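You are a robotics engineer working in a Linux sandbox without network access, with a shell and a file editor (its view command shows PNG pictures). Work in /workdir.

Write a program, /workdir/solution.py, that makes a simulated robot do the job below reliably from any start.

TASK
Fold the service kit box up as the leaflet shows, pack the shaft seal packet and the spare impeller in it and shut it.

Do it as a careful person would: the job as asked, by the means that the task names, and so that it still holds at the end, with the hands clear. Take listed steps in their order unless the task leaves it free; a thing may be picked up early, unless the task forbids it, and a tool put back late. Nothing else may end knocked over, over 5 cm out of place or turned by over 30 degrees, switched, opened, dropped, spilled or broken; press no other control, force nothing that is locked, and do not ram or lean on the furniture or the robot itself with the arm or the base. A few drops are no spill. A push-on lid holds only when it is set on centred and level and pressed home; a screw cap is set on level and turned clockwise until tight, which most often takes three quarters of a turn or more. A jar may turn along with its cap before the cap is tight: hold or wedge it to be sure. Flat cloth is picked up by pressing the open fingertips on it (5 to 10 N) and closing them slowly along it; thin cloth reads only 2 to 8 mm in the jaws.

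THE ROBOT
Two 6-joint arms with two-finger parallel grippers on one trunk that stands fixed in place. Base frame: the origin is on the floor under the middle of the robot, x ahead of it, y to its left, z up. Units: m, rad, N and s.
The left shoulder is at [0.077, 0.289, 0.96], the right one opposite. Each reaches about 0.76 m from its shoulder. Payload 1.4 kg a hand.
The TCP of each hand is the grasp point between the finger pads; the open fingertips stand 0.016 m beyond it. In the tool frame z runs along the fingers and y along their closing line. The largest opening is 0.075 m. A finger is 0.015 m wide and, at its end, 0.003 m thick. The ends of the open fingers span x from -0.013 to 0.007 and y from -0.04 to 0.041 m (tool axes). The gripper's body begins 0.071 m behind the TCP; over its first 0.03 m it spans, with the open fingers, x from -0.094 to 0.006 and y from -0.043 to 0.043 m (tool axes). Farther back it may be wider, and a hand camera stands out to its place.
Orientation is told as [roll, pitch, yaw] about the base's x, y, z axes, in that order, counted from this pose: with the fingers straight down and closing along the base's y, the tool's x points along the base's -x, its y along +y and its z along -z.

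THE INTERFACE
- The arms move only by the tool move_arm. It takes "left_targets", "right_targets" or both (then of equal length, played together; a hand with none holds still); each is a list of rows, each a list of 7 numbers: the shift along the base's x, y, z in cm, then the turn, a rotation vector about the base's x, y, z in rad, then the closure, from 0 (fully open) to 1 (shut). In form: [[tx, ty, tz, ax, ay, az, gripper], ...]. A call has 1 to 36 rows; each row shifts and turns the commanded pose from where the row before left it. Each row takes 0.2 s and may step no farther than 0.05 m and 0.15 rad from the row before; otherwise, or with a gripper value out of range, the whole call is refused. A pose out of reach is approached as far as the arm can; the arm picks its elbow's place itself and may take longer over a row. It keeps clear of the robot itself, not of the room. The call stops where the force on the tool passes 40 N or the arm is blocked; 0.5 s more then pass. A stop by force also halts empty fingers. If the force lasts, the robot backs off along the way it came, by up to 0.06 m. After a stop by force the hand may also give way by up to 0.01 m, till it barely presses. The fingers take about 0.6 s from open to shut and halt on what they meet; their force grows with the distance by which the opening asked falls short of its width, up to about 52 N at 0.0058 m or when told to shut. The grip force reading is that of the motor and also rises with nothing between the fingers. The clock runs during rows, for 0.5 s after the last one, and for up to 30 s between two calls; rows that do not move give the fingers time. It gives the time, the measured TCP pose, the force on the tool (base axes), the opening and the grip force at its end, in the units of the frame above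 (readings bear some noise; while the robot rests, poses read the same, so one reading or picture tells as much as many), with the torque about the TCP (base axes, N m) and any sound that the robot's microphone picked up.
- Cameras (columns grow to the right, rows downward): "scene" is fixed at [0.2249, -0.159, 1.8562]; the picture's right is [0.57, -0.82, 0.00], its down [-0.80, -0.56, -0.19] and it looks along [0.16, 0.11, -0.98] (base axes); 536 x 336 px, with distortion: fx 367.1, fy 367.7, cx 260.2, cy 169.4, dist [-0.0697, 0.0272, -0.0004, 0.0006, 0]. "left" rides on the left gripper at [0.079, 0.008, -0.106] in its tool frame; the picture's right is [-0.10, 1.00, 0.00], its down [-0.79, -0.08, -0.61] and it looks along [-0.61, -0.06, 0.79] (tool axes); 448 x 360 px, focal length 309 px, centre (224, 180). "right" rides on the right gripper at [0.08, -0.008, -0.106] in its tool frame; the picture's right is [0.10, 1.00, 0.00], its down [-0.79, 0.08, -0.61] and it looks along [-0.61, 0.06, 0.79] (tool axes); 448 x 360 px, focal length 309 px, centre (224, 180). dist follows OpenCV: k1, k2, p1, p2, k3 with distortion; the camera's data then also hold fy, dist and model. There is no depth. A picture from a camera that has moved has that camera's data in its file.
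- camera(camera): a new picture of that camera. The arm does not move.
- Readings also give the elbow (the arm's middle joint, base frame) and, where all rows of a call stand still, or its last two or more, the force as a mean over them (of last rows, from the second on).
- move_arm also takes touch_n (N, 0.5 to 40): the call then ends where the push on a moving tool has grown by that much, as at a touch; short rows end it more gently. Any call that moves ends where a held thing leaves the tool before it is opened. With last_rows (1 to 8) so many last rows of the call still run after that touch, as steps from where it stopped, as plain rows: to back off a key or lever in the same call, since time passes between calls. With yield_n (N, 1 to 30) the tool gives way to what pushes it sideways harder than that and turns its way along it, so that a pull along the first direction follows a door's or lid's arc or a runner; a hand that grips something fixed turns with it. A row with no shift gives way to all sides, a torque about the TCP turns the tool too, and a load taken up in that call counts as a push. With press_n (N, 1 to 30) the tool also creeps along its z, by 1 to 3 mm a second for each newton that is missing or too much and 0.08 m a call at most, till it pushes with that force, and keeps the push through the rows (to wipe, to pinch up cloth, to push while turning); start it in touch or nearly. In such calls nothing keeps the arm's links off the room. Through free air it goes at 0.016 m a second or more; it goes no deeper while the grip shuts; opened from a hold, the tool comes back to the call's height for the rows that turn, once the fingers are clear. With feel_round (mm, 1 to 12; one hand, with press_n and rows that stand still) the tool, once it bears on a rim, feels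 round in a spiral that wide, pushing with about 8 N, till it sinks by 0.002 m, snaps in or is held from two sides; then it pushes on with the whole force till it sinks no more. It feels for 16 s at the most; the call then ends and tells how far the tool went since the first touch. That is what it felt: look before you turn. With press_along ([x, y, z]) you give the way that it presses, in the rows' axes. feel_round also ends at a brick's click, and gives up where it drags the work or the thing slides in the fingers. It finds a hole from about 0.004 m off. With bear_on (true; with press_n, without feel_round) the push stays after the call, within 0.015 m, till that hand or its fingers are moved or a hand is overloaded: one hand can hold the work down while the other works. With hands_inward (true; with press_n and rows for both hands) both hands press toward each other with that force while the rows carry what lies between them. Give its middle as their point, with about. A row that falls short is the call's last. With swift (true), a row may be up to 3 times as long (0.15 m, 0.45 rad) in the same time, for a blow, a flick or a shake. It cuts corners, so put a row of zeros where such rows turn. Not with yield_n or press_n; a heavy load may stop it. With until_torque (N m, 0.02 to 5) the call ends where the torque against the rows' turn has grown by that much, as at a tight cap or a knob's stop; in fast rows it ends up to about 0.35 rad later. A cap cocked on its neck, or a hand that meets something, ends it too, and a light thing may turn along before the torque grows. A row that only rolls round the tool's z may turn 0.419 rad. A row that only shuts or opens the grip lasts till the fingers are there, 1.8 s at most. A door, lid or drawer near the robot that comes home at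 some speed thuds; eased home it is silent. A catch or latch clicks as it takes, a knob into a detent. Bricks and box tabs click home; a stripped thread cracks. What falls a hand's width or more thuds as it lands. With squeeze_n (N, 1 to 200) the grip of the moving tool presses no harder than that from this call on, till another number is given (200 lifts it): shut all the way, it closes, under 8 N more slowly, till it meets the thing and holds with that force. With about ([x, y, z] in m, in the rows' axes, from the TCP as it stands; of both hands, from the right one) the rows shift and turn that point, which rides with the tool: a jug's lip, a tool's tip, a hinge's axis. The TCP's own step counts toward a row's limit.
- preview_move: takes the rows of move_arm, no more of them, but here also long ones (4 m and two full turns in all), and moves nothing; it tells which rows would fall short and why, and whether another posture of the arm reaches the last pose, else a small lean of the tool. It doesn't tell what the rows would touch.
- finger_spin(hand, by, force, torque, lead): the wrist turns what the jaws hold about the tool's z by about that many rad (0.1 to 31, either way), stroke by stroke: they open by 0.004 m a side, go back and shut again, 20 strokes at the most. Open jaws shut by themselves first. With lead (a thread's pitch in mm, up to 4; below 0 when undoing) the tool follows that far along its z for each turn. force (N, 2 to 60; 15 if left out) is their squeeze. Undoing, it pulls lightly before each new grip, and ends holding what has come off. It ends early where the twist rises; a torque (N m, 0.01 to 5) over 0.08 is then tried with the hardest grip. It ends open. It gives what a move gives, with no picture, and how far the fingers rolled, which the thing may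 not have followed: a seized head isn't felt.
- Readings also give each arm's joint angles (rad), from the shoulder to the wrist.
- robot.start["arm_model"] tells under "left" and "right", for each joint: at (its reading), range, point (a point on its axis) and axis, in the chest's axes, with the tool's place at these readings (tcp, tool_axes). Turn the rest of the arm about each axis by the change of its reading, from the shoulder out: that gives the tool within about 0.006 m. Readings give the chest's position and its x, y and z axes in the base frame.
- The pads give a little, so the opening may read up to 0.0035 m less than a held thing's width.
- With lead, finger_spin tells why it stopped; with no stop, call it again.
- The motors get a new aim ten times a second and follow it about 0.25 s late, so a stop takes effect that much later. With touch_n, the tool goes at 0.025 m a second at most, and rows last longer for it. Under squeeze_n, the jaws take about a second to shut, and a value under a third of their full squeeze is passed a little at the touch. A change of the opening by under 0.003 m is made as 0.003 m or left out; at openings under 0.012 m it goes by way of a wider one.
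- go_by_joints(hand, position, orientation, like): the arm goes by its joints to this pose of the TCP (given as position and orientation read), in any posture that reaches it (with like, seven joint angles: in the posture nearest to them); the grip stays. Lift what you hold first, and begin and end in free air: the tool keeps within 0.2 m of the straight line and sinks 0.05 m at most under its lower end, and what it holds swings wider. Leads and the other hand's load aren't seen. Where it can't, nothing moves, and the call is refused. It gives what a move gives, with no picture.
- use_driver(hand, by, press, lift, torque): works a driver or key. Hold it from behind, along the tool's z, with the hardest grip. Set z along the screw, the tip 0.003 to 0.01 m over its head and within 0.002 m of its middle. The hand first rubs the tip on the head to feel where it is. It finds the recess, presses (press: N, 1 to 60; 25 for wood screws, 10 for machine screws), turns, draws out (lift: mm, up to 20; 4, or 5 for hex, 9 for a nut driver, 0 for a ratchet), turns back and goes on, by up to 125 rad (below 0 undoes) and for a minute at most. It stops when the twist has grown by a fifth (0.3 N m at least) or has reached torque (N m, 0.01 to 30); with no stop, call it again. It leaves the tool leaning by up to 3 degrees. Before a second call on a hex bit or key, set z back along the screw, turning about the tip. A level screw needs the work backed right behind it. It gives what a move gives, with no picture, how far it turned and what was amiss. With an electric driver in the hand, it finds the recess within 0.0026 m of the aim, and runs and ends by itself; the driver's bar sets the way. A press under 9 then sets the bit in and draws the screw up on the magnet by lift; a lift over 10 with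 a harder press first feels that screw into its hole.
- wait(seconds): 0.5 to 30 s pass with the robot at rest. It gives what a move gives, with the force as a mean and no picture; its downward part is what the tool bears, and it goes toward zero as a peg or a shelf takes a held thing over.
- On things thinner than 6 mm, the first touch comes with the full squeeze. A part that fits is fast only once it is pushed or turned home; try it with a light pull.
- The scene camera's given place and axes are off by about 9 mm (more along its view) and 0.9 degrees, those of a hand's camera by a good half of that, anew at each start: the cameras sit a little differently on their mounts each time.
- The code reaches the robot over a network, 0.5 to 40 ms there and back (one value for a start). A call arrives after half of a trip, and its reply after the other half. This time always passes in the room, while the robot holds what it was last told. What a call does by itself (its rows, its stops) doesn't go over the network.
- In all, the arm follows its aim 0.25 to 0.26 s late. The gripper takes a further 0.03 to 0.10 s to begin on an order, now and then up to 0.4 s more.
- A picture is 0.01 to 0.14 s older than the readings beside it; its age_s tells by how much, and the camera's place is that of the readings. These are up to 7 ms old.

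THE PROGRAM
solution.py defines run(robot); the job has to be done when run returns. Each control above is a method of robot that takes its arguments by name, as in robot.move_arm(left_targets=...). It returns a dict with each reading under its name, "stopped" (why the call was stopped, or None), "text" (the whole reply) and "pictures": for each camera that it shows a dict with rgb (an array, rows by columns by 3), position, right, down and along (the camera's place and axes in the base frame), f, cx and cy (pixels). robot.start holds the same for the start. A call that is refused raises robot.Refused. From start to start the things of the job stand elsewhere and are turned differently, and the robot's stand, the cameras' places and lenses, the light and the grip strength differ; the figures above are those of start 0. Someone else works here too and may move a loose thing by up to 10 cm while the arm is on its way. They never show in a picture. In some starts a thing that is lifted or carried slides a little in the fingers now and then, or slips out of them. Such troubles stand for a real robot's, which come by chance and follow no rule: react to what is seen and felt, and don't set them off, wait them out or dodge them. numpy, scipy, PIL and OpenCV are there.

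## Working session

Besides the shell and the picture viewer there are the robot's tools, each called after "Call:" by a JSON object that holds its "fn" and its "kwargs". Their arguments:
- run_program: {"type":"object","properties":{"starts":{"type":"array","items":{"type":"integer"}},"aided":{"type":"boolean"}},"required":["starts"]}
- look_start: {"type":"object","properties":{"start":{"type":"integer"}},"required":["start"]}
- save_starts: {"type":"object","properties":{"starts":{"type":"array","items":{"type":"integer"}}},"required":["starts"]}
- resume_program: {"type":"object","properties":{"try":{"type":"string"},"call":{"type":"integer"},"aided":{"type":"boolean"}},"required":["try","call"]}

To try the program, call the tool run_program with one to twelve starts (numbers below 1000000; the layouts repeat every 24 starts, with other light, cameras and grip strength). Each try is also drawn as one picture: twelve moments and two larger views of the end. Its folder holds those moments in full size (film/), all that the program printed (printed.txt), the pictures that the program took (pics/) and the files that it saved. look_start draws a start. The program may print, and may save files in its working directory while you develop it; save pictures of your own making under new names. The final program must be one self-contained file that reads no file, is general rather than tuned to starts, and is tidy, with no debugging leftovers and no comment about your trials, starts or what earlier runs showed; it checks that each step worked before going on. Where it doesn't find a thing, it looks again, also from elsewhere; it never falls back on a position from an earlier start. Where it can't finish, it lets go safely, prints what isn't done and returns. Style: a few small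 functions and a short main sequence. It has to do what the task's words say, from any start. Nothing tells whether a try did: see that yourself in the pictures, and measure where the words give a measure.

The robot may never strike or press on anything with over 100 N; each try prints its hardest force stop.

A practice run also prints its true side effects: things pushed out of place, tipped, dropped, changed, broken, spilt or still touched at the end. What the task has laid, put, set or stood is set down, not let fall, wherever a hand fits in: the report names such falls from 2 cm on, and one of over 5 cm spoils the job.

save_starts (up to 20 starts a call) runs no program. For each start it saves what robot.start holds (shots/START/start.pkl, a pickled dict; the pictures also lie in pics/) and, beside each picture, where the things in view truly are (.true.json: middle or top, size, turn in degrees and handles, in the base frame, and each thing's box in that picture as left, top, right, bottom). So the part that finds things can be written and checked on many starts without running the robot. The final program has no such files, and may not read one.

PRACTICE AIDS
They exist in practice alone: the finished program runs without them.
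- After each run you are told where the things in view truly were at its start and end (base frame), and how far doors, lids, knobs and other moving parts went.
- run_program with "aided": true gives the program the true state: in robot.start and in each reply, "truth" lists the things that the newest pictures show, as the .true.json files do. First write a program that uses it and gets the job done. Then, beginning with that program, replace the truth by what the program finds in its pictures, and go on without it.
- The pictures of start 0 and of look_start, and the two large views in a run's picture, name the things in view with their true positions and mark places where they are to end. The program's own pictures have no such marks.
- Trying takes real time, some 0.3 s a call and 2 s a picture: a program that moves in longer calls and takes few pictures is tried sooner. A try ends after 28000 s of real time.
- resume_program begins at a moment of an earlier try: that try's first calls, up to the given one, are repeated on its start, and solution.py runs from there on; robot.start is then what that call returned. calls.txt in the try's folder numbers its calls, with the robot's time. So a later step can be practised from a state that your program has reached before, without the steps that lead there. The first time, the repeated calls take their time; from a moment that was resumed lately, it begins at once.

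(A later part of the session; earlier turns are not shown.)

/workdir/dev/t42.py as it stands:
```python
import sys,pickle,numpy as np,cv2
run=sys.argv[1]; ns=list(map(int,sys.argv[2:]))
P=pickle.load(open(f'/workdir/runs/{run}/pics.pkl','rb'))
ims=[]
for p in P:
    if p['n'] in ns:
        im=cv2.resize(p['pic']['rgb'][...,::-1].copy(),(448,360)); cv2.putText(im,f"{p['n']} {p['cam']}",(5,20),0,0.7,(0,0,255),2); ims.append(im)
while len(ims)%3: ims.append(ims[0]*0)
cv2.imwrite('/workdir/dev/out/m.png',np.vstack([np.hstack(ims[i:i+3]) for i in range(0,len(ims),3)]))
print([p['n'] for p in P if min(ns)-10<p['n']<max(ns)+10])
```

```bash
cd /workdir; cat dev/sb.sh; dev/sb.sh 124 200 12; cat dev/sec.sh
```

```text
#!/bin/bash
# setbacks of a batch
for d in /workdir/runs/$1_*; do echo "--- $(basename $d): $(grep -o '== [a-z]*' $d/log.txt | tail -1)"; grep -E 'SETBACK|Error|   ! ' $d/log.txt | grep -v "heard: click" | sed 's/ l:.*//' | cut -c1-${2:-170} | head -${3:-12}; done
--- 124_start51: == shut
   ! 277 ['stopped in row 9 (right hand): the held thing left the tool; the commanded pose is now the measured one']
   ! 385 ['right hand out of reach, approached as far as the arm can: row 9 (row 9: the arm would meet the other arm; short by 0.006 m and 0.0 rad)']
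385 SETBACK a move fell short
--- 124_start54: == shut
   ! 282 ['stopped in row 10 (right hand): the held thing left the tool; the commanded pose is now the measured one']
--- 124_start55: == shut
   ! 284 ['stopped in row 7 (right hand): the held thing left the tool; the commanded pose is now the measured one']
367 SETBACK a flap could not be lifted
   ! 419 ['stopped in row 1 (right hand): the arm was blocked (hand on something outside); the commanded pose is now the measured one']
419 SETBACK a move was cut short: stopped in row 1 (right hand): the arm was blocked (hand on something outside); the commanded pose is now the measured one
--- 124_start56: == 
   ! 511 ['heard: thud', 'stopped in row 15 (right hand): the held thing left the tool; the commanded pose is now the measured one']
511 SETBACK a move was cut short: stopped in row 15 (right hand): the held thing left the tool; the commanded pose is now the measured one
541 SETBACK the impeller is not to be seen
567 SETBACK the impeller is not to be seen
593 SETBACK the impeller is not to be seen
619 SETBACK the impeller is not to be seen
645 SETBACK the impeller is not to be seen
671 SETBACK the impeller is not to be seen
--- 124_start57: == shut
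77 SETBACK the box is not where it was
   ! 295 ['stopped in row 1 (right hand): the held thing left the tool; the commanded pose is now the measured one']
441 SETBACK the wing- does not stay folded
--- 124_start59: == shut
   ! 281 ['stopped in row 9 (right hand): the held thing left the tool; the commanded pose is now the measured one']
   ! 398 ['right hand out of reach, approached as far as the arm can: row 1 (row 1: the arm would meet the other arm; short by 0.009 m and 0.035 rad)']
447 SETBACK the wing- does not stay folded
   ! 459 ['right hand out of reach, approached as far as the arm can: row 1 (row 1: the arm would meet the other arm; short by 0.01 m and 0.035 rad)']
508 SETBACK the wing- does not stay folded
   ! 520 ['right hand out of reach, approached as far as the arm can: row 1 (row 1: the arm would meet the other arm; short by 0.009 m and 0.035 rad)']
569 SETBACK the wing- does not stay folded
   ! 580 ['right hand out of reach, approached as far as the arm can: row 10 (row 10: the arm would meet the other arm; short by 0.004 m and 0.0 rad)']
580 SETBACK a move fell short
   ! 594 ['right hand out of reach, approached as far as the arm can: row 10 (row 10: the arm would meet the other arm; short by 0.003 m and 0.0 rad)', 'stopped in row 11 (right hand): the arm was blo
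594 SETBACK a move was cut short: stopped in row 11 (right hand): the arm was blocked (hand on something outside); the commanded pose is now the measured one
741 SETBACK the packet is not in the jaws
--- 124_start62: == shut
--- 124_start63: == shut
   ! 299 ['stopped in row 7 (right hand): the held thing left the tool; the commanded pose is now the measured one']
--- 124_start68: == shut
   ! 403 ['stopped in row 21 (left hand): the arm was blocked (hand on something outside); the commanded pose is now the measured one']
403 SETBACK a move was cut short: stopped in row 21 (left hand): the arm was blocked (hand on something outside); the commanded pose is now the measured one
--- 124_start69: == shut
   ! 287 ['stopped in row 9 (right hand): the force on the tool passed its limit at 40 N (the readings are from after the stop); the commanded pose is now the measured one']
   ! 289 ['stopped in row 1 (right hand): the held thing left the tool; the commanded pose is now the measured one']
361 SETBACK a flap could not be lifted
384 SETBACK a flap could not be lifted
418 SETBACK the flap does not stay folded
533 SETBACK the wing- does not stay folded
675 SETBACK the packet is not in the box
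--- 124_start70: == shut
37 SETBACK the packet is not in the jaws
415 SETBACK the wing- does not stay folded
--- 124_start71: == 
   ! 334 ['stopped in row 7 (right hand): the held thing left the tool; the commanded pose is now the measured one']
365 SETBACK the tabs did not click
408 SETBACK the inner wall does not go down
   ! 447 ['stopped in row 7 (right hand): the held thing left the tool; the commanded pose is now the measured one']
   ! 455 ['stopped in row 2 (right hand): the held thing left the tool; the commanded pose is now the measured one']
481 SETBACK the tabs did not click
561 SETBACK the tabs did not click
660 SETBACK the tabs did not click
733 SETBACK the tabs did not click
824 SETBACK the tabs did not click
#!/bin/bash
# sec.sh RUN_startK FROM TO : log lines between two call numbers
awk -v a=$2 -v b=$3 '{n=($1=="!")?$2:$1; if(n+0>0 && n==n+0) c=n} c>=a && c<=b' /workdir/runs/$1/log.txt | sed 's/| est.*//; s/ w[0-9.]* g[0-2] / /; s/ w[0-9.]* g[0-2]$//' | cut -c1-${4:-150}
```

```bash
cd /workdir && dev/sec.sh 124_start56 490 516 190; echo; dev/sec.sh 124_start71 292 366 150
```

```text
490 drawn r:86,-236,15 P-1,0,-3
see packet scene [ 559.4 -176.9] 84 0.99
again [425.7  41.7 740. ] 8.146077056271082 0.91
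carry packet right 1.02 [ 103.8 -238.7    1.6] [ 0.6  2.5 -9.7] [32.9  3.   4.6] [-9.7  0.  -2.6]
see packet right [ 550.  -182.6] 84 0.84
carry packet right 1.02 [  93.7 -243.     1.6] [ 0.6  2.5 -9.7] [32.9  3.   4.6] [-9.7  0.  -2.6]
496 down r:91,-243,-3 P0,0,-1
497 gripped r:92,-242,-2 P0,0,-1 w49.2 g17
look right 0.77 [-3.7 -0.1 -0.1]
499 carried r:36,2,79 P1,1,-4 w49.2 g16
501 set r:30,1,4 P1,1,-4 w49.2 g16
peer right 0.75 [210  24]
look right 0.85 [ 0.7 -0.3  0.6]
inside packet [33.7  1.9 -0.6] 0.87
506 == pk box[427  49 741] 9 t0 s-=90 be-=88 bk=41 fe-=90 fr=90 w-=94 s+=89 tp=85 be+=88 in=94 fe+=90 fl=72 w+=92 
carry impeller right 0.41 [ 190.8 -160.6    3.4] [ 5.5  1.5 -8.2] [-36.1   3.    6.4] [-8.2  0.  -5.7]
see impeller right [615.4 -85.9] 0 0.66
carry impeller right 0.53 [ 177.1 -159.     3. ] [ 4.8  1.3 -8.7] [-37.   3.   6.] [-8.7  0.  -5. ]
509 down r:172,-160,-2 P1,0,-2
510 gripped r:173,-160,-1 P1,0,-1 w52.8 g17
   ! 511 ['heard: thud', 'stopped in row 15 (right hand): the held thing left the tool; the commanded pose is now the measured one']
511 SETBACK a move was cut short: stopped in row 15 (right hand): the held thing left the tool; the commanded pose is now the measured one l:-117,399,190 P0,0,-2 box[414  47 741] 3 t0
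again [411.9  40.5 740. ] 2.6716177620543693 0.85
peer right 0.87 [210  12]
look right 0.86 [-10.   -0.9  -6.2]
inside impeller [-73.6  -2.1  -0.6] 0.0
carry impeller right 0.33 [ 203.3 -138.9    3. ] [ 4.8  1.3 -8.7] [-37.   3.   6.] [-8.7  0.  -5. ]
see impeller right [ 750.  -135.1] 0 0.0
see impeller scene [342.8 284.7] 0 0.0
see impeller right [442.6 -42.9] 0 0.0
see impeller right [671.3 -14.9] 0 0.0
see impeller left [677.5 -67.5] 0 0.0
see impeller right [626.  -85.2] 0 0.0
see impeller right [ 677.5 -157.1] 0 0.0
see impeller left [492.9  28.7] 0 0.0

292 held r:-11,-69,87 P0,-0,-1
coarse 25.0 look right 0.95 [ 2.7  0.4 -0.3]
measure front 25
297 == front box[419  60 741] 27 t0 be-=-30 s-=88 be+=-33 fe-=88 fr=16 tp=37 s+=89 fe+=88 
share 1.55 right (0, 0, 6) hold [-25.   55.    4.2] [-1.  -1.8 -9.8] [-4.9 -8.5  2.1]
look left 0.87 [-1.2 -0.7  0.2]
300 hold l:-28,58,2 P0,1,-15
look right 0.79 [-1.2 -2.6 -0.8]
303 swept [   0.  -187.9   25.7] [0. 0. 0.] r:-1,-182,22 P0,-1,2
304 swept [   0.  -172.6   46.1] [ 0.1 -0.2  0.2] r:-1,-170,45 P-0,-0,1
305 swept [   0.  -156.    61.6] [ 0.3 -0.4  0.4] r:-2,-154,60 P-0,0,0 fr=20
306 swept [   0.  -137.    72.6] [ 0.5 -0.5  0.6] r:-2,-135,71 P1,1,-0 fr=25 tp=50 in=3
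307 swept [   0.  -115.7   81.2] [ 0.6 -0.7  0.6] r:-1,-113,81 P0,1,0 fr=35 tp=57 in=5
308 swept [  0.  -93.1  85.9] [ 0.4 -0.8  0.5] r:1,-92,87 P1,2,-0 fr=44 tp=65 in=6
309 swept [  0.  -71.   86.8] [ 0.4 -1.2  0.4] r:1,-67,87 P0,1,1 fr=59 tp=67
310 swept [  0.  -59.8  83. ] [ 0.4 -1.6  0.5] r:0,-55,83 P0,1,-1 fr=65 tp=70 in=8
311 swept [  0.  -52.3  76.8] [ 0.4 -2.   0.7] r:-0,-48,75 P0,1,-2 fr=67 tp=78 in=9
312 swept [  0.  -47.1  69.2] [ 0.4 -2.3  1.1] r:-0,-44,66 P0,1,-2 tp=88
313 swept [  0.  -44.3  61.1] [ 0.4 -2.5  1.3] r:-0,-42,60 P1,1,-2 tp=95
313 held r:-0,-42,60 P1,1,-2
314 swept [  0.  -44.   58.8] [0. 0. 0.] r:-0,-37,58 P0,1,-2 s-=90 fe-=93 fr=70 tp=96 fe+=92
315 swept [  0.  -43.8  57.7] [ 0.1 -0.3  0.3] r:-1,-40,55 P0,4,-3 w45.4 g8 fe-=96 fr=72 tp=92 in=15 fe+=94
316 swept [  0.  -43.7  56.5] [ 0.1 -0.3  0.6] r:-0,-43,54 P0,5,-4 w40.6 g11 fe-=98 fr=73 tp=88 s+=90 in=21 fe+=95
317 swept [  0.  -43.7  55.4] [ 0.1 -0.4  0.7] r:-0,-43,54 P0,6,-4 w40.3 g10
318 swept [  0.  -43.7  52.6] [ 0.2 -0.5  0.6] r:-1,-43,53 P0,5,-6 w40.3 g9 fe-=99 fr=75 tp=86 in=23 fe+=97
319 swept [  0.  -42.2  49.2] [ 0.2 -0.6  0.3] r:-1,-41,52 P1,4,-7 w40.1 g9 s-=91 fe-=101 fr=76 tp=85 in=25 fe+=99
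320 swept [  0.  -41.3  44.7] [ 0.3 -0.8 -0.4] r:-1,-40,50 P1,3,-9 w39.8 g7 fe-=103 fr=78 s+=92 fe+=101
321 swept [  0.  -41.8  38.8] [ 0.4 -0.9 -1.8] r:-1,-40,49 P1,2,-12 w40.1 g8 in=27
322 swept [  0.  -42.7  32.2] [ 0.3 -0.7 -2.9] r:-1,-41,49 P2,2,-16 w40.3 g10 tp=83 in=28 fe+=89
323 swept [  0.  -43.5  25.6] [ 0.2 -0.5 -3. ] r:-1,-42,48 P3,1,-18 w40.3 g10 tp=81 in=31
324 swept [  0.  -45.   19.3] [ 0.1 -0.3 -3. ] r:-0,-43,48 P3,1,-19 w40.3 g15 fr=79 tp=80 in=32
325 swept [  0.  -46.8  14.6] [ 0.1 -0.2 -3. ] r:-0,-44,48 P3,1,-19 w39.1 g18 tp=78 in=35
326 swept [  0.  -46.8  14.6] [ 0.  -0.2 -3. ] r:-0,-44,47 P3,1,-18 w38.6 g16 in=36
327 swept [  0.  -46.8  14.6] [ 0.  -0.2 -3. ] r:-0,-44,47 P3,1,-18 w38.4 g14 fe-=102
328 held r:-0,-44,47 P3,1,-18 w38.4 g13
329 pinched r:-1,-44,47 P3,1,-17 w37.9 g11 fe-=100 tp=77 in=38
330 pinched r:-1,-45,47 P3,1,-17 w16.3 g30 fr=90 tp=4 in=126 fe+=92
331 pinched r:-0,-46,47 P3,1,-18 w13.4 g40 fe-=96 in=132 fe+=95
332 pinched r:-1,-48,46 P3,1,-17 w8.6 g52 fe-=90 tp=24 in=136 fe+=90
   ! 334 ['stopped in row 7 (right hand): the held thing left the tool; the commanded pose is now the measured one']
335 eased r:2,-67,28 P1,0,-3 w9.6 g4 tp=58 in=120
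336 slid r:-1,-67,2 P-0,0,-11 w9.4 g3 tp=61
338 eased r:-1,-68,13 P0,0,2 w8.6 g28 tp=59
340 eased r:-2,-68,13 P0,0,2 w9.4 g4
341 slid r:-4,-67,2 P-0,0,-11 w9.4 g4 tp=61 in=119
343 eased r:-1,-68,17 P0,0,0 w8.6 g20 tp=59 in=120
345 eased r:-1,-68,16 P1,0,0 w9.1 g5 tp=60 in=119
346 slid r:-2,-67,11 P1,0,-14 w8.4 g56
348 eased r:-1,-68,16 P0,0,1 w8.6 g26
350 eased r:-1,-68,17 P1,0,0 w9.1 g8
351 slid r:-4,-68,2 P0,0,-12 w9.1 g9 tp=61 in=118
353 eased r:-2,-68,16 P0,0,1 w8.4 g32 tp=59 in=121
355 eased r:-1,-68,18 P1,0,-0 w10.1 g3
356 slid r:-4,-68,3 P-0,0,-10 tp=60 in=119
358 eased r:-2,-69,16 P1,0,-0 w8.4 g35 tp=58 in=121
360 eased r:-1,-68,16 P1,0,0 w8.9 g16 tp=60 in=120
361 slid r:-4,-70,2 P0,0,-12
363 eased r:-3,-68,14 P1,0,1 w8.6 g22
365 topped r:-1,-66,54 P1,0,-16 fe-=89 fr=50 tp=36 in=86 fe+=88
365 SETBACK the tabs did not click l:-24,57,2 P1,-1,-14
again [412.7  55.2 740. ] 27.405488206586835 0.95
peer right 0.98 [180.   0.]
coarse 55.0 look right 0.84 [2.3 1.7 0.5]
measure front 49
share 1.63 right (0, 0, 12) hold [-25.   55.    4.2] [-1.  -1.8 -9.8] [-4.9 -8.5  2.1]
look left 0.91 [ 0.4 -0.3  0.1]
```

```bash
cd /workdir && ls runs/124_start56 runs/124_start56/film | head -40; grep -n "^51[0-2]\b" runs/124_start56/calls.txt | cut -c1-1500; sed -n 508,514p runs/124_start56/calls.txt | cut -c1-600; python dev/t42.py 124_start56 500 504 508 515 516 517 518 519 520
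```

```text
runs/124_start56:
calls.txt
film
film.png
log.txt
pics
pics.pkl
printed.txt
solution.py

runs/124_start56/film:
00_0s.png
01_66s.png
02_111s.png
03_278s.png
04_414s.png
05_578s.png
06_844s.png
07_972s.png
08_1048s.png
09_1142s.png
10_1220s.png
11_1313s.png
510:510 1022.6 s move_arm
511:511 1026.7 s move_arm
512:512 1027.4 s go_by_joints
508 1017.3 s camera
509 1019.7 s move_arm
510 1022.6 s move_arm
511 1026.7 s move_arm
512 1027.4 s go_by_joints
513 1029.3 s move_arm
514 1033.1 s move_arm
[492, 493, 495, 499, 504, 508, 516, 518, 521, 523, 525, 528]
```

View /workdir/dev/out/m.png

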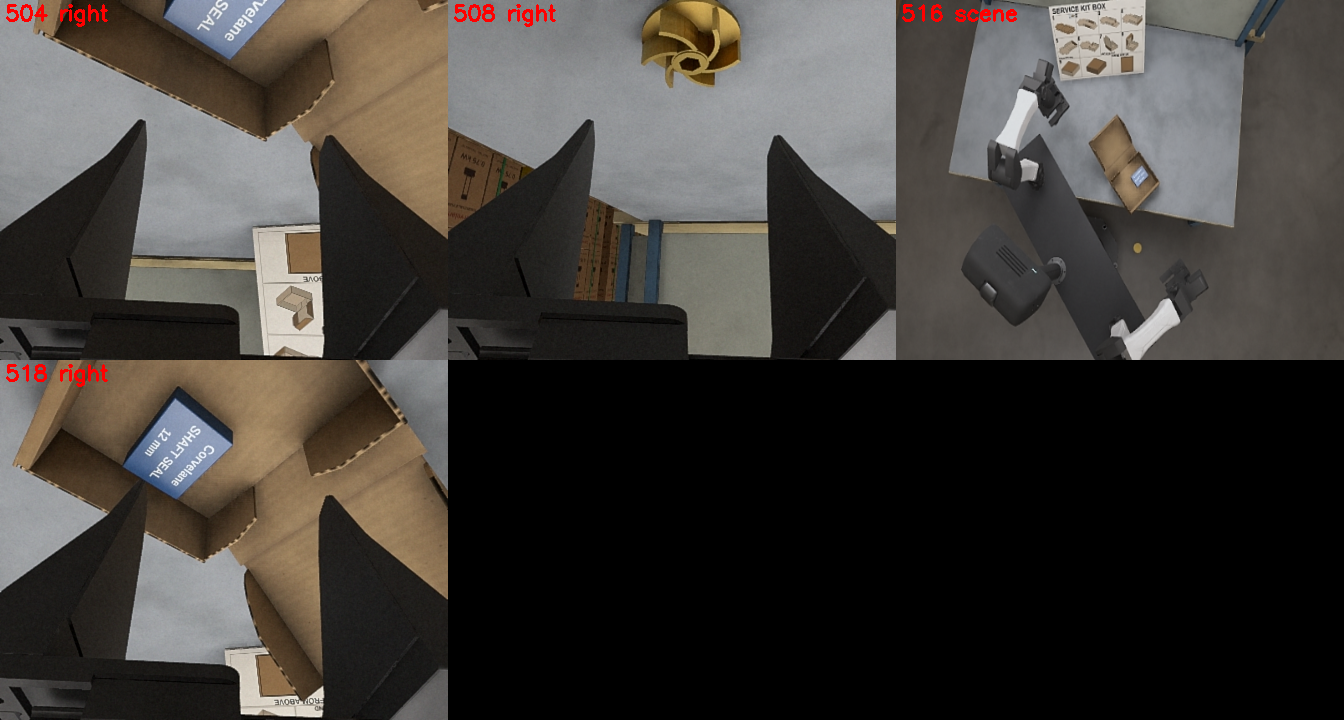

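```bash
cd /workdir && grep -n -B8 -A14 "held thing left" runs/119_start18/log.txt | grep -A22 -B6 gripped | cut -c1-200 | head -60; echo; grep -h -B2 -A4 "gripped" runs/12[14]_start*/log.txt runs/119_start*/log.txt | grep -E "gripped| set r| set l" | sed 's/box.*//' | awk '{print $2,$5,$6}' | paste -sd' ' | sed 's/gripped/\n/g' | sort | uniq -c | sort -k2 | tail -60
```

```text
470-carry impeller right 1.05 [ 146.5 -161.1    2.1] [ 3.3  0.9 -9.4] [-38.5   3.    5.1] [-9.4  0.  -3.4]
471-see impeller right [ 585.2 -155.9] 0 0.8
472-carry impeller right 1.05 [ 146.9 -145.8    2.1] [ 3.3  0.9 -9.4] [-38.5   3.    5.1] [-9.4  0.  -3.4]
473-see impeller right [ 585.4 -155.9] 0 0.83
474-carry impeller right 1.05 [ 147.2 -145.8    2.1] [ 3.3  0.9 -9.4] [-38.5   3.    5.1] [-9.4  0.  -3.4]
475-631 down r:143,-148,-0 P1,0,-3 w74.5 g0
476-632 gripped r:147,-148,1 P1,0,-1 w53.4 g16
477:   ! 633 ['stopped in row 13 (right hand): the held thing left the tool; the commanded pose is now the measured one']
478:633 SETBACK a move was cut short: stopped in row 13 (right hand): the held thing left the tool; the commanded pose is now the measured one l:-172,443,188 P0,0,-1 w74.5 g0
479-again [432.7 -19.7 740. ] 0.23679903073524144 0.86
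480-peer right 0.99 [210   0]
481-inside impeller [ 77.6 -13.4  -1. ] 0.0
482-carry impeller right 1.05 [ 146.8 -146.1    2.1] [ 3.3  0.9 -9.4] [-38.5   3.    5.1] [-9.4  0.  -3.4]
483-see impeller right [563.2 -93.1] 0 0.78
484-carry impeller right 1.04 [126.9 -83.2   2.1] [ 3.4 -0.  -9.4] [-38.5   3.    5.1] [-9.4  0.  -3.4]
485-see impeller right [563.7 -90.7] 0 0.41
486-see impeller scene [ 561.7 -105.8] 0 0.98
487-carry impeller right 1.04 [125.  -95.8   2.1] [ 3.4 -0.  -9.4] [-38.5   3.    5.1] [-9.4  0.  -3.4]
488-see impeller right [560.4 -89.3] 0 0.46
489-see impeller scene [ 561.9 -105.7] 0 0.98
490-carry impeller right 1.04 [125.1 -95.8   2.1] [ 3.4 -0.  -9.4] [-38.5   3.    5.1] [-9.4  0.  -3.4]
491-see impeller right [560.5 -89.3] 0 0.47
492-see impeller scene [ 561.7 -105.6] 0 0.99

      3  w49.3 g16 set w49.3 g17 
      1  w49.3 g17 set w49.0 g17 
      2  w49.3 g17 set w49.3 g17 
      1  w49.4 g16 set w49.4 g17 
      1  w49.5 g16 set w49.2 g16 
      1  w49.6 g16 set w49.6 g17 
      1  w49.6 g17 set w49.3 g17 
      1  w49.7 g16 set w49.7 g16 
      1  w49.8 g16 set w49.6 g16 
      1  w49.8 g19 set w49.3 g18 
      1  w49.9 g16 set w49.5 g16 
      1  w50.0 g16 set w49.8 g16 
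      1  w50.0 g17 set w49.6 g16 
      1  w50.7 g16 set w50.7 g16 
      1  w52.6 g17 set w52.6 g17 
      1  w52.7 g16 set w52.7 g16 
      1  w52.7 g17 set w52.7 g16 
      1  w52.7 g17 set w52.7 g17 
      1  w52.8 g16 
      3  w52.8 g16 set w52.8 g16 
      1  w52.8 g17 
      1  w52.8 g17 set w52.8 g17
      2  w52.8 g18 set w52.8 g17 
      3  w52.8 g18 set w52.8 g18 
      1  w52.8 g19 set w52.8 g19 
      1  w52.8 g20 set w52.8 g21 
      2  w52.9 g16 set w52.9 g16 
      1  w52.9 g17 set w52.9 g16 
      1  w53.0 g16 set w53.0 g16 
      1  w53.0 g17 set w53.0 g16 
      1  w53.1 g16 set w52.8 g17 
      2  w53.1 g16 set w53.1 g16 
      2  w53.1 g17 set w53.1 g17 
      1  w53.1 g18 set w53.1 g17 
      1  w53.1 g19 set w53.1 g19 
      1  w53.1 g20 set w53.1 g20 
      1  w53.2 g16 set w53.1 g16 
      1  w53.2 g16 set w53.2 g16 
      1  w53.2 g16 set w53.2 g17 
      1  w53.2 g17 set w53.2 g18 
      1  w53.2 g18 set w52.8 g17 
      1  w53.2 g18 set w53.2 g17 
      1  w53.3 g16 set w53.3 g16 
      1  w53.3 g16 set w53.3 g17 
      1  w53.3 g17 set w53.3 g18 
      1  w53.3 g18 set w52.9 g16 
      1  w53.4 g16 
      1  w53.4 g16 set w53.4 g16 
      1  w53.4 g16 set w53.4 g17 
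      2  w53.4 g17 set w53.4 g17 
      1  w53.4 g18 set w53.4 g18 
      2  w53.5 g16 set w53.5 g16 
      1  w53.5 g17 set w53.5 g16 
      1  w53.5 g17 set w53.5 g17 
      1  w53.6 g16 set w53.6 g16 
      1  w53.6 g17 set w53.2 g17 
      1  w53.6 g17 set w53.4 g16 
      2  w53.6 g17 set w53.6 g16 
      1  w53.6 g18 set w53.6 g18 
      1  w53.7 g16 set w53.7 g16 
```

```bash
cd /workdir && dev/sec.sh 124_start57 388 470 140 | grep -v "^look"; echo; dev/sec.sh 124_start59 390 450 140 | grep -v "^look"
```

```text
389 hold l:81,220,2 P-0,-0,-18 box[486  -9 742] 39 t0
392 at edge r:-123,193,2 P6,0,-3
393 lifted 45 10 r:-119,192,21 P9,-1,1 w+=2 w-=18
394 dwelt r:-119,192,21 P9,-1,1 w-=19
395 released r:-139,195,4 P0,1,-2 w+=-0 w-=4
396 swept [-125.   195.     2.6] [0. 0. 0.] r:-126,196,5 P0,-0,0
397 swept [-122.5  195.     9.3] [-0.1  0.  -0.3] r:-122,195,12 P5,0,1 w-=13
398 swept [-118.6  195.    16.5] [-0.   0.  -0.1] r:-121,194,16 P5,-0,2 w-=16
399 swept [-113.7  195.    24.4] [-2.1  0.  -2.1] r:-80,197,34 P1,0,0 w-=5
400 swept [-107.7  195.    30.9] [-2.4  0.1 -1.8] r:-95,193,33 P0,0,-0
401 swept [-100.5  195.    33.4] [-2.5  0.2 -1.6] r:-92,193,35 P0,0,-0
402 swept [-92.2 195.   34.6] [-2.6  0.4 -1.4] r:-86,192,36 P0,1,-0
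403 swept [-85.3 195.   34.5] [-2.7  0.4 -1.3] r:-78,194,36 P1,1,-1
404 swept [-79.5 195.   34.6] [-2.8  0.5 -1.1] r:-78,194,33 P1,0,0
405 swept [-73.5 195.   34.4] [-2.5  0.7 -0.5] r:-76,193,30 P1,1,-1
406 swept [-67.4 195.   33.4] [-2.1  0.7  0.1] r:-72,195,29 P1,1,-1
407 swept [-61.3 195.   31.3] [-1.6  0.7  0.6] r:-66,196,27 P1,0,-1
408 swept [-55.9 195.   27.7] [-1.   0.6  1.4] r:-63,195,21 P-0,-0,1
409 swept [-55.9 195.   27.7] [-1.3  0.4  1.3] r:-52,198,29 P0,-0,1
410 swept [-55.9 195.   27.7] [-1.7  0.2  1.1] r:-52,197,28 P-0,-0,1
410 held r:-52,197,28 P-0,-0,1
437 held r:-68,181,2 P7,0,-16
coarse 25.0 look right 0.81 [0.6 0.5 0.5]
measure wing- 19
441 SETBACK the wing- does not stay folded l:84,478,190 P0,0,-2
again [490.6  -7.2 740. ] 39.72062889439144 0.94
peer right 0.86 [270.   0.]
coarse 5.0 look right 0.75 [ 0.8 -2.4  0.2]
measure wing- 5
share 1.99 right (-8, 0, 0, -28) hold [ 80. 220.   3.] [  0.   0. -10.] [-8.7  5.   0. ]
448 hold l:80,219,1 P0,-0,-17
451 at edge r:-123,204,2 P6,0,-4
452 lifted 44 3 r:-114,203,25 P9,-0,0 w-=36
453 dwelt r:-113,203,25 P9,-0,0
454 released r:-141,205,5 P0,1,-3 w-=16
455 swept [-125.  207.    2.] [0. 0. 0.] r:-126,206,5 P0,0,-0
456 swept [-122.5  207.     8.6] [-0.2  0.  -0.4] r:-119,206,13 P5,0,1 w-=24
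457 swept [-118.6  207.    15.9] [-0.5  0.  -0.8] r:-116,205,19 P5,0,-0 w-=33
458 swept [-113.7  207.    23.7] [-0.5  0.  -0.8] r:-113,205,24 P4,-0,1 w-=40
459 swept [-107.7  207.    30.3] [-0.4  0.2 -0.7] r:-109,205,29 P3,0,1 w-=49
460 swept [-100.5  207.    32.7] [ 0.1  0.4 -0.4] r:-106,205,31 P4,0,2 w-=53
461 swept [-92.2 207.   34. ] [ 0.2  0.5 -0.7] r:-93,205,37 P4,1,-1 w-=71
462 swept [-85.3 207.   33.9] [ 0.1  0.6 -1.3] r:-84,206,39 P5,1,-3 w-=86
463 swept [-79.5 207.   33.9] [ 0.1  0.7 -1.7] r:-79,206,37 P5,1,-4 w-=93
464 swept [-73.5 207.   33.8] [ 0.2  0.7 -2. ] r:-75,207,36 P5,1,-5 w-=102
465 swept [-67.4 207.   32.8] [ 0.3  0.9 -2. ] r:-68,205,34 P5,1,-5 w-=114
466 swept [-61.3 207.   30.6] [ 0.5  0.9 -2.1] r:-64,207,31 P5,1,-6 w-=123
467 swept [-55.9 207.   27. ] [ 0.7  1.  -1.9] r:-58,206,25 P3,1,-5 w-=137
468 swept [-55.9 207.   27. ] [ 0.8  1.1 -1.6] r:-57,206,25 P3,1,-5 w-=139
469 swept [-55.9 207.   27. ] [ 0.9  1.2 -1.3] r:-57,206,25 P4,1,-4
469 held r:-57,206,25 P4,1,-4

393 hold l:80,186,-3 P1,-1,-17 box[508 -78 742] 35 t0
396 at edge r:-123,192,1 P6,1,-5
397 lifted 40 20 r:-120,191,10 P6,-3,7 w-=11
   ! 398 ['right hand out of reach, approached as far as the arm can: row 1 (row 1: the arm would meet the other arm; short by 0.009 m and 0
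399 dwelt r:-120,191,11 P7,-3,7
400 released r:-147,197,1 P0,-0,-1 w-=-0
401 swept [-125.   195.     2.6] [0. 0. 0.] r:-146,197,1 P2,-1,0
402 swept [-122.5  195.     9.3] [0.2 0.  0.3] r:-122,198,5 P3,-2,4
403 swept [-118.6  195.    16.5] [-1.3  0.  -1.7] r:-82,200,22 P-1,-2,3
404 swept [-113.7  195.    24.4] [-1.9  0.  -2.3] r:-94,197,22 P-2,-2,4
405 swept [-107.7  195.    30.9] [-2.7 -0.1 -1.4] r:-98,197,24 P-2,-2,4
406 swept [-100.5  195.    33.4] [-2.5 -0.1  0.1] r:-102,195,22 P-2,-2,5
407 swept [-92.2 195.   34.6] [-2.6 -0.3  1.1] r:-91,197,26 P-2,-2,7
408 swept [-85.3 195.   34.5] [-2.6 -0.4  1.4] r:-80,197,30 P-2,-2,5
409 swept [-79.5 195.   34.6] [-2.4 -0.5  1.8] r:-76,197,29 P-3,-2,6
410 swept [-73.5 195.   34.4] [-2.2 -0.4  2. ] r:-71,195,29 P-4,-3,6
411 swept [-67.4 195.   33.4] [-1.8 -0.3  2.4] r:-67,195,26 P-3,-2,5
412 swept [-61.3 195.   31.3] [-1.8 -0.3  2.4] r:-58,196,28 P-3,-2,3
413 swept [-55.9 195.   27.7] [-1.1 -0.2  2.8] r:-59,195,16 P-4,-2,5
414 swept [-55.9 195.   27.7] [-1.  -0.2  2.8] r:-54,196,20 P-4,-2,5
415 swept [-55.9 195.   27.7] [-1.1 -0.2  2.8] r:-51,196,21 P-4,-2,5
415 held r:-51,196,21 P-4,-2,5
442 held r:-63,189,2 P7,1,-19
coarse 30.0 search 0.67 0.75 0.0
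measure wing- 20
447 SETBACK the wing- does not stay folded l:86,538,187 P0,0,-2
again [493.2 -68.5 740. ] 34.70872526352112 0.93
peer right 0.85 [270.   0.]
coarse 5.0 look right 0.78 [-0.5 -1.5 -0.1]
measure wing- 2
share 1.73 right (-8, 0, -12, -28) hold [ 80. 185.   3.] [  0.   0. -10.] [-7.1  7.1  0. ]
```

```bash
cd /workdir && cat dev/t44.py; python dev/t44.py 124 | cut -c1-200
```

```text
import sys,glob,re
K={'sm':'s-','sp':'s+','front':'fr','flap':'fl','wm':'w-','wp':'w+','roll':'fr'}
TAGS='surv room sm sp em ep front roll bp bm flap wm wp back pk pi shut'.split()
rows={}
for d in sorted(glob.glob(f'/workdir/runs/{sys.argv[1]}_*')):
    st={}; k=0; seq=[]; 
    for l in open(d+'/log.txt'):
        body=l.split('| est')[0]
        for a,v in re.findall(r' ([a-z]+[+-]?)=(-?\d+)',body): st[a]=int(v)
        m=re.search(r'== (\w+)',l)
        if m: k=TAGS.index(m.group(1))+1; continue
        if k>=len(TAGS) or TAGS[k] not in K: continue
        p=K[TAGS[k]]
        if 'at edge' in l: seq=[st.get(p,0)]; rows.setdefault(TAGS[k],[]).append((d.split('start')[1],seq))
        m=re.search(r'lifted (-?\d+) (-?\d+)',l)
        if m: seq.append((int(m.group(1)),int(m.group(2)),st.get(p,0))+((st.get('tp',0),) if p=='fr' else ()))
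        if 'released' in l: seq.append(('rel',st.get(p,0)))
for t,r in rows.items():
    if len(sys.argv)>2 and t not in sys.argv[2:]: continue
    print(t)
    last=None
    for s,seq in r:
        print(('\n  '+s+': ' if s!=last else ' ')+str(seq).replace(' ','').replace("'",''),end=''); last=s
    print()Traceback (most recent call last):
  File "/workdir/dev/t44.py", line 11, in <module>
    if m: k=TAGS.index(m.group(1))+1; continue
            ~~~~~~~~~~^^^^^^^^^^^^
ValueError: '0' is not in list
```

```bash
cd /workdir && sed -i "s/== (\\\\w+)/== ([a-z]+)/" dev/t44.py && python dev/t44.py 124 wm flap wp front | cut -c1-330; grep -h -B3 "hold l.*" runs/124_start*/log.txt | grep -E "share.*hold \[ *(80|60|40)\. +(165|185|205|220|235)" | cut -c1-130 | head -50
```

```text
front

  51: [0,(89,-10,12,56),(rel,0)]
  54: [0,(72,-26,0,6)] [0,(84,-14,12,62),(rel,0)]
  55: [0,(95,-8,15,46),(rel,0)]
  56: [0,(70,-25,0,8)] [0,(83,-12,14,61),(rel,0)]
  57: [0,(89,-9,13,49),(rel,0)]
  59: [0,(71,-20,0,6)] [0,(86,-10,12,52),(rel,0)]
  62: [0,(65,-24,0,7)] [0,(84,-14,12,60),(rel,0)]
  63: [0,(77,-22,0,8)] [0,(87,-9,13,55),(rel,0)]
  68: [0,(90,-9,12,53),(rel,0)]
  69: [0,(89,-9,12,55),(rel,0)]
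  70: [0,(89,-10,12,54),(rel,0)]
  71: [0,(71,-25,0,3)] [0,(84,-17,14,65),(rel,0),(rel,0),(rel,0)]
flap

  51: [0,(13,-27,5)] [5,(40,-3,43),(rel,21)]
  54: [0,(13,-27,4)] [4,(40,-3,41),(rel,20)]
  55: [0,(11,-31,7)] [7,(24,-18,79),(rel,38)]
  56: [0,(42,-3,40),(rel,19)]
  57: [0,(40,-4,38),(rel,17)]
  59: [0,(45,0,36),(rel,16)]
  62: [0,(43,-5,44),(rel,21)]
  63: [0,(43,-2,40),(rel,19)]
  68: [0,(43,1,36),(rel,16)]
  69: [0,(12,-28,0)] [0,(8,-30,0)] [0,(10,-31,0)] [0,(8,-33,0)] [0,(11,-32,0)] [0,(7,-33,0)] [0,(11,-28,0)] [0,(8,-30,0)] [0,(10,-29,0)] [0,(8,-29,0)] [0,(11,-30,0)] [0,(8,-31,0),(rel,0)] [0,(15,-27,3)] [3,(38,-4,40),(rel,19)]
  70: [0,(43,-2,40),(rel,19)]
wm

  51: [0,(0,-58,9)] [9,(19,-29,101)] [64,(rel,50)]
  54: [0,(45,3,35),(rel,15)]
  55: [0,(42,14,15)] [2,(43,2,39),(rel,18)]
  56: [0,(44,2,37),(rel,17)]
  57: [0,(45,10,18),(rel,4)] [5,(44,3,36),(rel,16)]
  59: [0,(40,20,11),(rel,0)] [0,(39,18,12),(rel,0)] [0,(40,18,14),(rel,1)] [2] [2] [1,(42,9,27),(rel,10)]
  62: [0,(44,7,29),(rel,12)]
  63: [0,(43,10,24),(rel,9)]
  68: [0] [6,(42,0,44),(rel,22)]
  69: [0,(44,12,16),(rel,5),(rel,56)]
  70: [0,(43,10,25),(rel,9)]
wp

  51: [0,(41,10,25),(rel,9)]
  54: [0,(44,8,28),(rel,11)]
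  55: [0,(44,4,34),(rel,14)]
  56: [0,(42,11,25),(rel,12)]
  57: [0,(43,9,26),(rel,10)]
  59: [0,(43,10,25),(rel,9)]
  62: [0,(44,3,36),(rel,16)]
  63: [0,(42,11,23),(rel,12)]
  68: [0,(43,1,38),(rel,17)]
  69: [0,(44,9,27),(rel,10)]
  70: [0,(44,7,30),(rel,12)]
share 1.65 right (180, 12, 8) hold [ 60. 185.   3.] [  0.   0. -10.] [5.  8.7 0. ]
share 1.79 right (0, 0, 8) hold [ 60. 205.   3.] [  0.   0. -10.] [-8.7  5.   0. ]
share 1.7 right (180, 12, 8) hold [ 60. 235.   3.] [  0.   0. -10.] [-9.7  2.6  0. ]
share 1.88 right (-20, 0, -6, -28) hold [ 80. 205.   3.] [  0.   0. -10.] [-8.7  5.   0. ]
share 2.04 right (-8, 0, 0, -28) hold [ 80. 220.   3.] [  0.   0. -10.] [-8.7  5.   0. ]
share 1.76 right (180, 6, 8) hold [ 60. 165.   3.] [  0.   0. -10.] [-7.1  7.1  0. ]
share 1.7 right (180, 12, 8) hold [ 60. 235.   3.] [  0.   0. -10.] [-9.7  2.6  0. ]
share 1.88 right (-20, 0, -6, -28) hold [ 80. 205.   3.] [  0.   0. -10.] [-8.7  5.   0. ]
share 1.71 right (180, 12, 8) hold [ 60. 235.   3.] [  0.   0. -10.] [-9.7  2.6  0. ]
share 1.89 right (-8, 0, -6, -28) hold [ 80. 220.   3.] [  0.   0. -10.] [-8.7  5.   0. ]
share 1.98 right (-8, 0, -6, -28) hold [ 80. 220.   3.] [  0.   0. -10.] [-8.7  5.   0. ]
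share 1.6 right (180, 18, 8) hold [ 60. 165.   3.] [  0.   0. -10.] [-5.   8.7  0. ]
share 1.65 right (180, 12, 8) hold [ 60. 235.   3.] [  0.   0. -10.] [-9.7  2.6  0. ]
share 1.88 right (-20, 0, -6, -28) hold [ 80. 205.   3.] [  0.   0. -10.] [-8.7  5.   0. ]
share 1.67 right (180, 0, 8) hold [ 60. 185.   3.] [  0.   0. -10.] [-9.7 -2.6  0. ]
share 1.61 right (180, 12, 22) hold [ 60. 235.   3.] [  0.   0. -10.] [-9.7  2.6  0. ]
share 1.88 right (-20, 0, -6, -28) hold [ 80.  220.    4.2] [-1.5  1.5 -9.8] [-6.9  6.9  2.1]
share 1.99 right (-8, 0, 0, -28) hold [ 80. 220.   3.] [  0.   0. -10.] [-8.7  5.   0. ]
share 1.79 right (0, 0, 8) hold [ 60. 235.   3.] [  0.   0. -10.] [-7.1  7.1  0. ]
share 1.63 right (180, 6, 8) hold [ 60.  235.    4.2] [-2.   0.5 -9.8] [-9.4  2.5  2.1]
share 1.8 right (-20, 0, -6, -28) hold [ 80. 185.   3.] [  0.   0. -10.] [-7.1  7.1  0. ]
share 1.73 right (-8, 0, -12, -28) hold [ 80. 185.   3.] [  0.   0. -10.] [-7.1  7.1  0. ]
share 1.8 right (4, 0, -18, -28) hold [ 60.  220.    4.2] [-1.   1.8 -9.8] [-4.9  8.5  2.1]
share 2.28 right (4, 0, -12, -28) hold [ 80. 205.   3.] [  0.   0. -10.] [-5.   8.7  0. ]
share 2.22 right (-20, 0, 0, -28) hold [ 80. 205.   3.] [  0.   0. -10.] [-7.1  7.1  0. ]
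share 2.68 right (-20, 0, -6, -28) hold [ 80.  220.    6.5] [ 2.9 -5.1 -8.1] [-4.   7.  -5.9]
share 1.65 right (180, 12, 8) hold [ 60. 205.   3.] [  0.   0. -10.] [7.1 7.1 0. ]
share 1.7 right (180, 12, 8) hold [ 60. 235.   3.] [  0.   0. -10.] [-9.7  2.6  0. ]
share 1.88 right (-20, 0, -6, -28) hold [ 80. 205.   3.] [  0.   0. -10.] [-8.7  5.   0. ]
share 1.8 right (0, 0, 8) hold [ 60. 205.   3.] [  0.   0. -10.] [-8.7  5.   0. ]
share 1.71 right (180, 12, 8) hold [ 60. 235.   3.] [  0.   0. -10.] [-9.7  2.6  0. ]
share 1.87 right (-8, 0, -6, -28) hold [ 80. 220.   3.] [  0.   0. -10.] [-8.7  5.   0. ]
share 1.69 right (180, 12, 8) hold [ 60. 235.   3.] [  0.   0. -10.] [-9.7  2.6  0. ]
share 1.46 right (-20, 0, -6, -28) hold [ 80.  220.    6.5] [ 1.5 -5.7 -8.1] [-2.1  7.8 -5.9]
share 1.61 right (-8, 0, -12, -28) hold [ 60. 220.   3.] [  0.   0. -10.] [-8.7  5.   0. ]
share 1.68 right (180, 12, 8) hold [ 60. 165.   3.] [  0.   0. -10.] [-5.   8.7  0. ]
share 1.79 right (0, 0, 8) hold [ 40. 205.   3.] [  0.   0. -10.] [-8.7  5.   0. ]
share 1.69 right (180, 12, 8) hold [ 60. 235.   3.] [  0.   0. -10.] [-9.7  2.6  0. ]
share 1.88 right (-20, 0, -6, -28) hold [ 80. 205.   3.] [  0.   0. -10.] [-8.7  5.   0. ]
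share 1.98 right (-8, 0, 0, -28) hold [ 80. 220.   3.] [  0.   0. -10.] [-8.7  5.   0. ]
share 1.78 right (180, 6, 8) hold [ 60. 185.   3.] [  0.   0. -10.] [-2.6  9.7  0. ]
share 1.69 right (180, 12, 8) hold [ 60. 235.   3.] [  0.   0. -10.] [-9.7  2.6  0. ]
share 1.88 right (-20, 0, -6, -28) hold [ 80. 205.   3.] [  0.   0. -10.] [-8.7  5.   0. ]
share 1.33 right (180, 6, 8) hold [ 60. 165.   3.] [  0.   0. -10.] [-5.   8.7  0. ]
```

```bash
cd /workdir && dev/sec.sh 124_start69 340 425 140 | cut -c1-120; python dev/t44.py 124 sm sp | cut -c1-200
```

```text
344 == bm box[407  71 742] 27 t0 be-=88 s-=89 ld=1 fe-=90 fr=90 be+=88 tp=87 s+=89 in=92 fe+=90 
share 1.39 left (0, 180, 6, -28) hold [-40.  165.    6.5] [ 4.2  4.2 -8.1] [-5.7 -5.7 -5.9]
look right 0.83 [-0.8  0.1  0.4]
347 hold r:-45,163,2 P0,0,-14
look left 0.8 [-3.1  0.5  0.8]
350 at edge l:2,315,1 P-0,-6,-5
351 lifted 12 -28 l:17,261,30 P-0,-0,-2
352 at edge l:3,314,0 P-0,-5,-7
353 lifted 8 -30 l:21,256,29 P-0,-0,-1
354 at edge l:3,314,0 P-0,-6,-6
355 lifted 10 -31 l:17,257,31 P-0,-0,-2
356 at edge l:2,314,0 P-0,-5,-6
357 lifted 8 -33 l:22,254,31 P-1,-1,-4
358 at edge l:2,314,0 P-0,-5,-6
359 lifted 11 -32 l:18,257,32 P-0,-0,-3 box[406  68 742] 26 t0
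360 at edge l:3,313,0 P-0,-5,-6
361 lifted 7 -33 l:21,254,31 P-0,-0,-3
361 SETBACK a flap could not be lifted l:21,254,31 P5,19,24
again [410.4  61.7 740. ] 25.099365554920126 0.92
peer left 0.83 [195.   0.]
coarse 0.0 look left 0.71 [ 2.2 -1.8 -1.5]
measure flap 3
share 1.48 left (0, 180, 6, -28) hold [-40.  165.    6.5] [ 4.2  4.2 -8.1] [-5.7 -5.7 -5.9]
look right 0.83 [-1.8 -0.1 -0.3]
370 hold r:-46,163,2 P0,0,-14
look left 0.76 [-2.2 -0.4  0.5]
373 at edge l:3,314,1 P-0,-5,-7
374 lifted 11 -28 l:19,260,30 P-1,-1,-3 box[403  64 742] 24 t0
375 at edge l:3,315,0 P-0,-6,-5
376 lifted 8 -30 l:21,257,29 P-1,-0,-3
377 at edge l:2,314,1 P-0,-6,-6
378 lifted 10 -29 l:17,259,30 P-1,-0,-3
379 at edge l:3,313,1 P-0,-5,-5
380 lifted 8 -29 l:20,256,28 P-1,-1,-4
381 at edge l:2,319,1 P-0,-7,-6
382 lifted 11 -30 l:16,263,30 P-1,-0,-2
383 at edge l:3,314,1 P-0,-5,-6
384 lifted 8 -31 l:20,256,29 P-1,-1,-3
384 SETBACK a flap could not be lifted l:20,256,29 P5,19,23
again [409.   58.2 740. ] 23.756489934390103 0.92
peer left 0.91 [195.   0.]
coarse 45.0 search 0.55 0.62 0.3
look left 0.62 [-0.9 -2.9 -2.4]
measure flap 33
share 1.37 left (0, 180, 6, -28) hold [-40.  165.    6.5] [ 4.2  4.2 -8.1] [-5.7 -5.7 -5.9]
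look right 0.59 [-0.  -0.6 -0.1]
393 hold r:-47,164,2 P1,0,-14
look left 0.53 [-1.3  0.1  0.4]
look left 0.92 [-2.1  0.4 -0.6]
399 released l:2,331,1 P-0,-0,-1
400 swept [  0.  314.4   2.6] [0. 0. 0.] l:1,318,1 P0,-1,-0
401 swept [  0.  311.8   8.7] [ 0.  -0.   0.1] l:3,314,9 P-0,-1,-1
402 swept [  0.  307.7  16.4] [ 0. -0.  0.] l:4,307,16 P-0,-1,1
403 swept [  0.  302.5  24.7] [ 0.   0.6 -0.5] l:7,293,26 P-1,-1,-2
404 swept [  0.  295.9  30.8] [-0.5  1.7 -0.5] l:6,283,31 P-0,-1,-1
405 swept [  0.  288.2  33.1] [-0.6  2.7 -0.7] l:1,277,35 P-0,0,-2
406 swept [  0.  279.1  33.9] [-0.4  2.9 -0.6] l:-1,274,34 P-1,-0,-1
407 swept [  0.  272.9  33.8] [-0.5  2.9 -0.7] l:2,270,35 P-1,-1,-3
408 swept [  0.  266.8  33.7] [-0.3  3.  -0.2] l:-3,265,30 P-1,-1,-2
409 swept [  0.  260.4  33.3] [-0.3  3.   0.2] l:-0,261,30 P-1,-1,-2
410 swept [  0.  254.   31.5] [-0.3  2.7  0.9] l:-0,257,26 P-1,-1,-1
411 swept [  0.  247.8  28.4] [-0.2  2.3  1.6] l:-1,252,23 P-2,-3,-5
412 swept [  0.  247.8  28.4] [-0.   2.   2.2] l:-2,250,24 P-1,-2,-5
413 swept [  0.  247.8  28.4] [0.1 1.7 2.4] l:-2,249,24 P-1,-2,-4
414 held l:-2,249,24 P-1,-2,-4
coarse 25.0 look left 0.96 [0.3 0.8 0.2]
measure flap 21
418 SETBACK the flap does not stay folded l:-1,397,187 P-0,-1,0
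again [408.2  57.8 740. ] 23.28721790163425 0.91
bring flap [402.8  58.7  23.3] [412.1  60.2  27. ]
see packet scene [ 774.8 -189. ] 96 0.99
see impeller scene [ 634.7 -230.7] 0 0.99
slide left 1.96 [86.5 -9.6 26.5] [ 9.1 -2.3  0. ] 4
look left 0.87 [ 3.7 -2.3  0.2]
425 nipped l:87,-8,22 P-0,-0,1 w2.3 g26
sm

  51: [0,(52,8,30),(rel,12)]
  54: [0,(52,3,35),(rel,15)]
  55: [0,(53,5,33),(rel,13)]
  56: [0,(52,2,39),(rel,17)]
  57: [0,(52,11,26),(rel,10)]
  59: [0,(52,8,28),(rel,11)]
  62: [0,(51,9,28),(rel,11)]
  63: [0,(52,10,26),(rel,12)]
  68: [0,(52,4,34),(rel,15)]
  69: [0,(10,-40,6)] [6,(50,-1,44),(rel,22)]
  70: [0,(52,7,31),(rel,13)]
  71: [0,(52,8,28),(rel,11)]
sp

  51: [0,(51,7,31),(rel,12)]
  54: [0,(23,-15,4)] [4,(46,5,30),(rel,12)]
  55: [0,(52,6,31),(rel,12)]
  56: [0,(51,10,26),(rel,10)]
  57: [0,(52,8,28),(rel,11)]
  59: [0,(50,5,31),(rel,12)]
  62: [0,(50,12,23),(rel,11)]
  63: [0,(49,8,25),(rel,9)]
  68: [0,(50,6,30),(rel,12)]
  69: [0,(52,3,35),(rel,15)]
  70: [0,(52,8,28),(rel,10)]
  71: [0,(53,6,30),(rel,12)]
```

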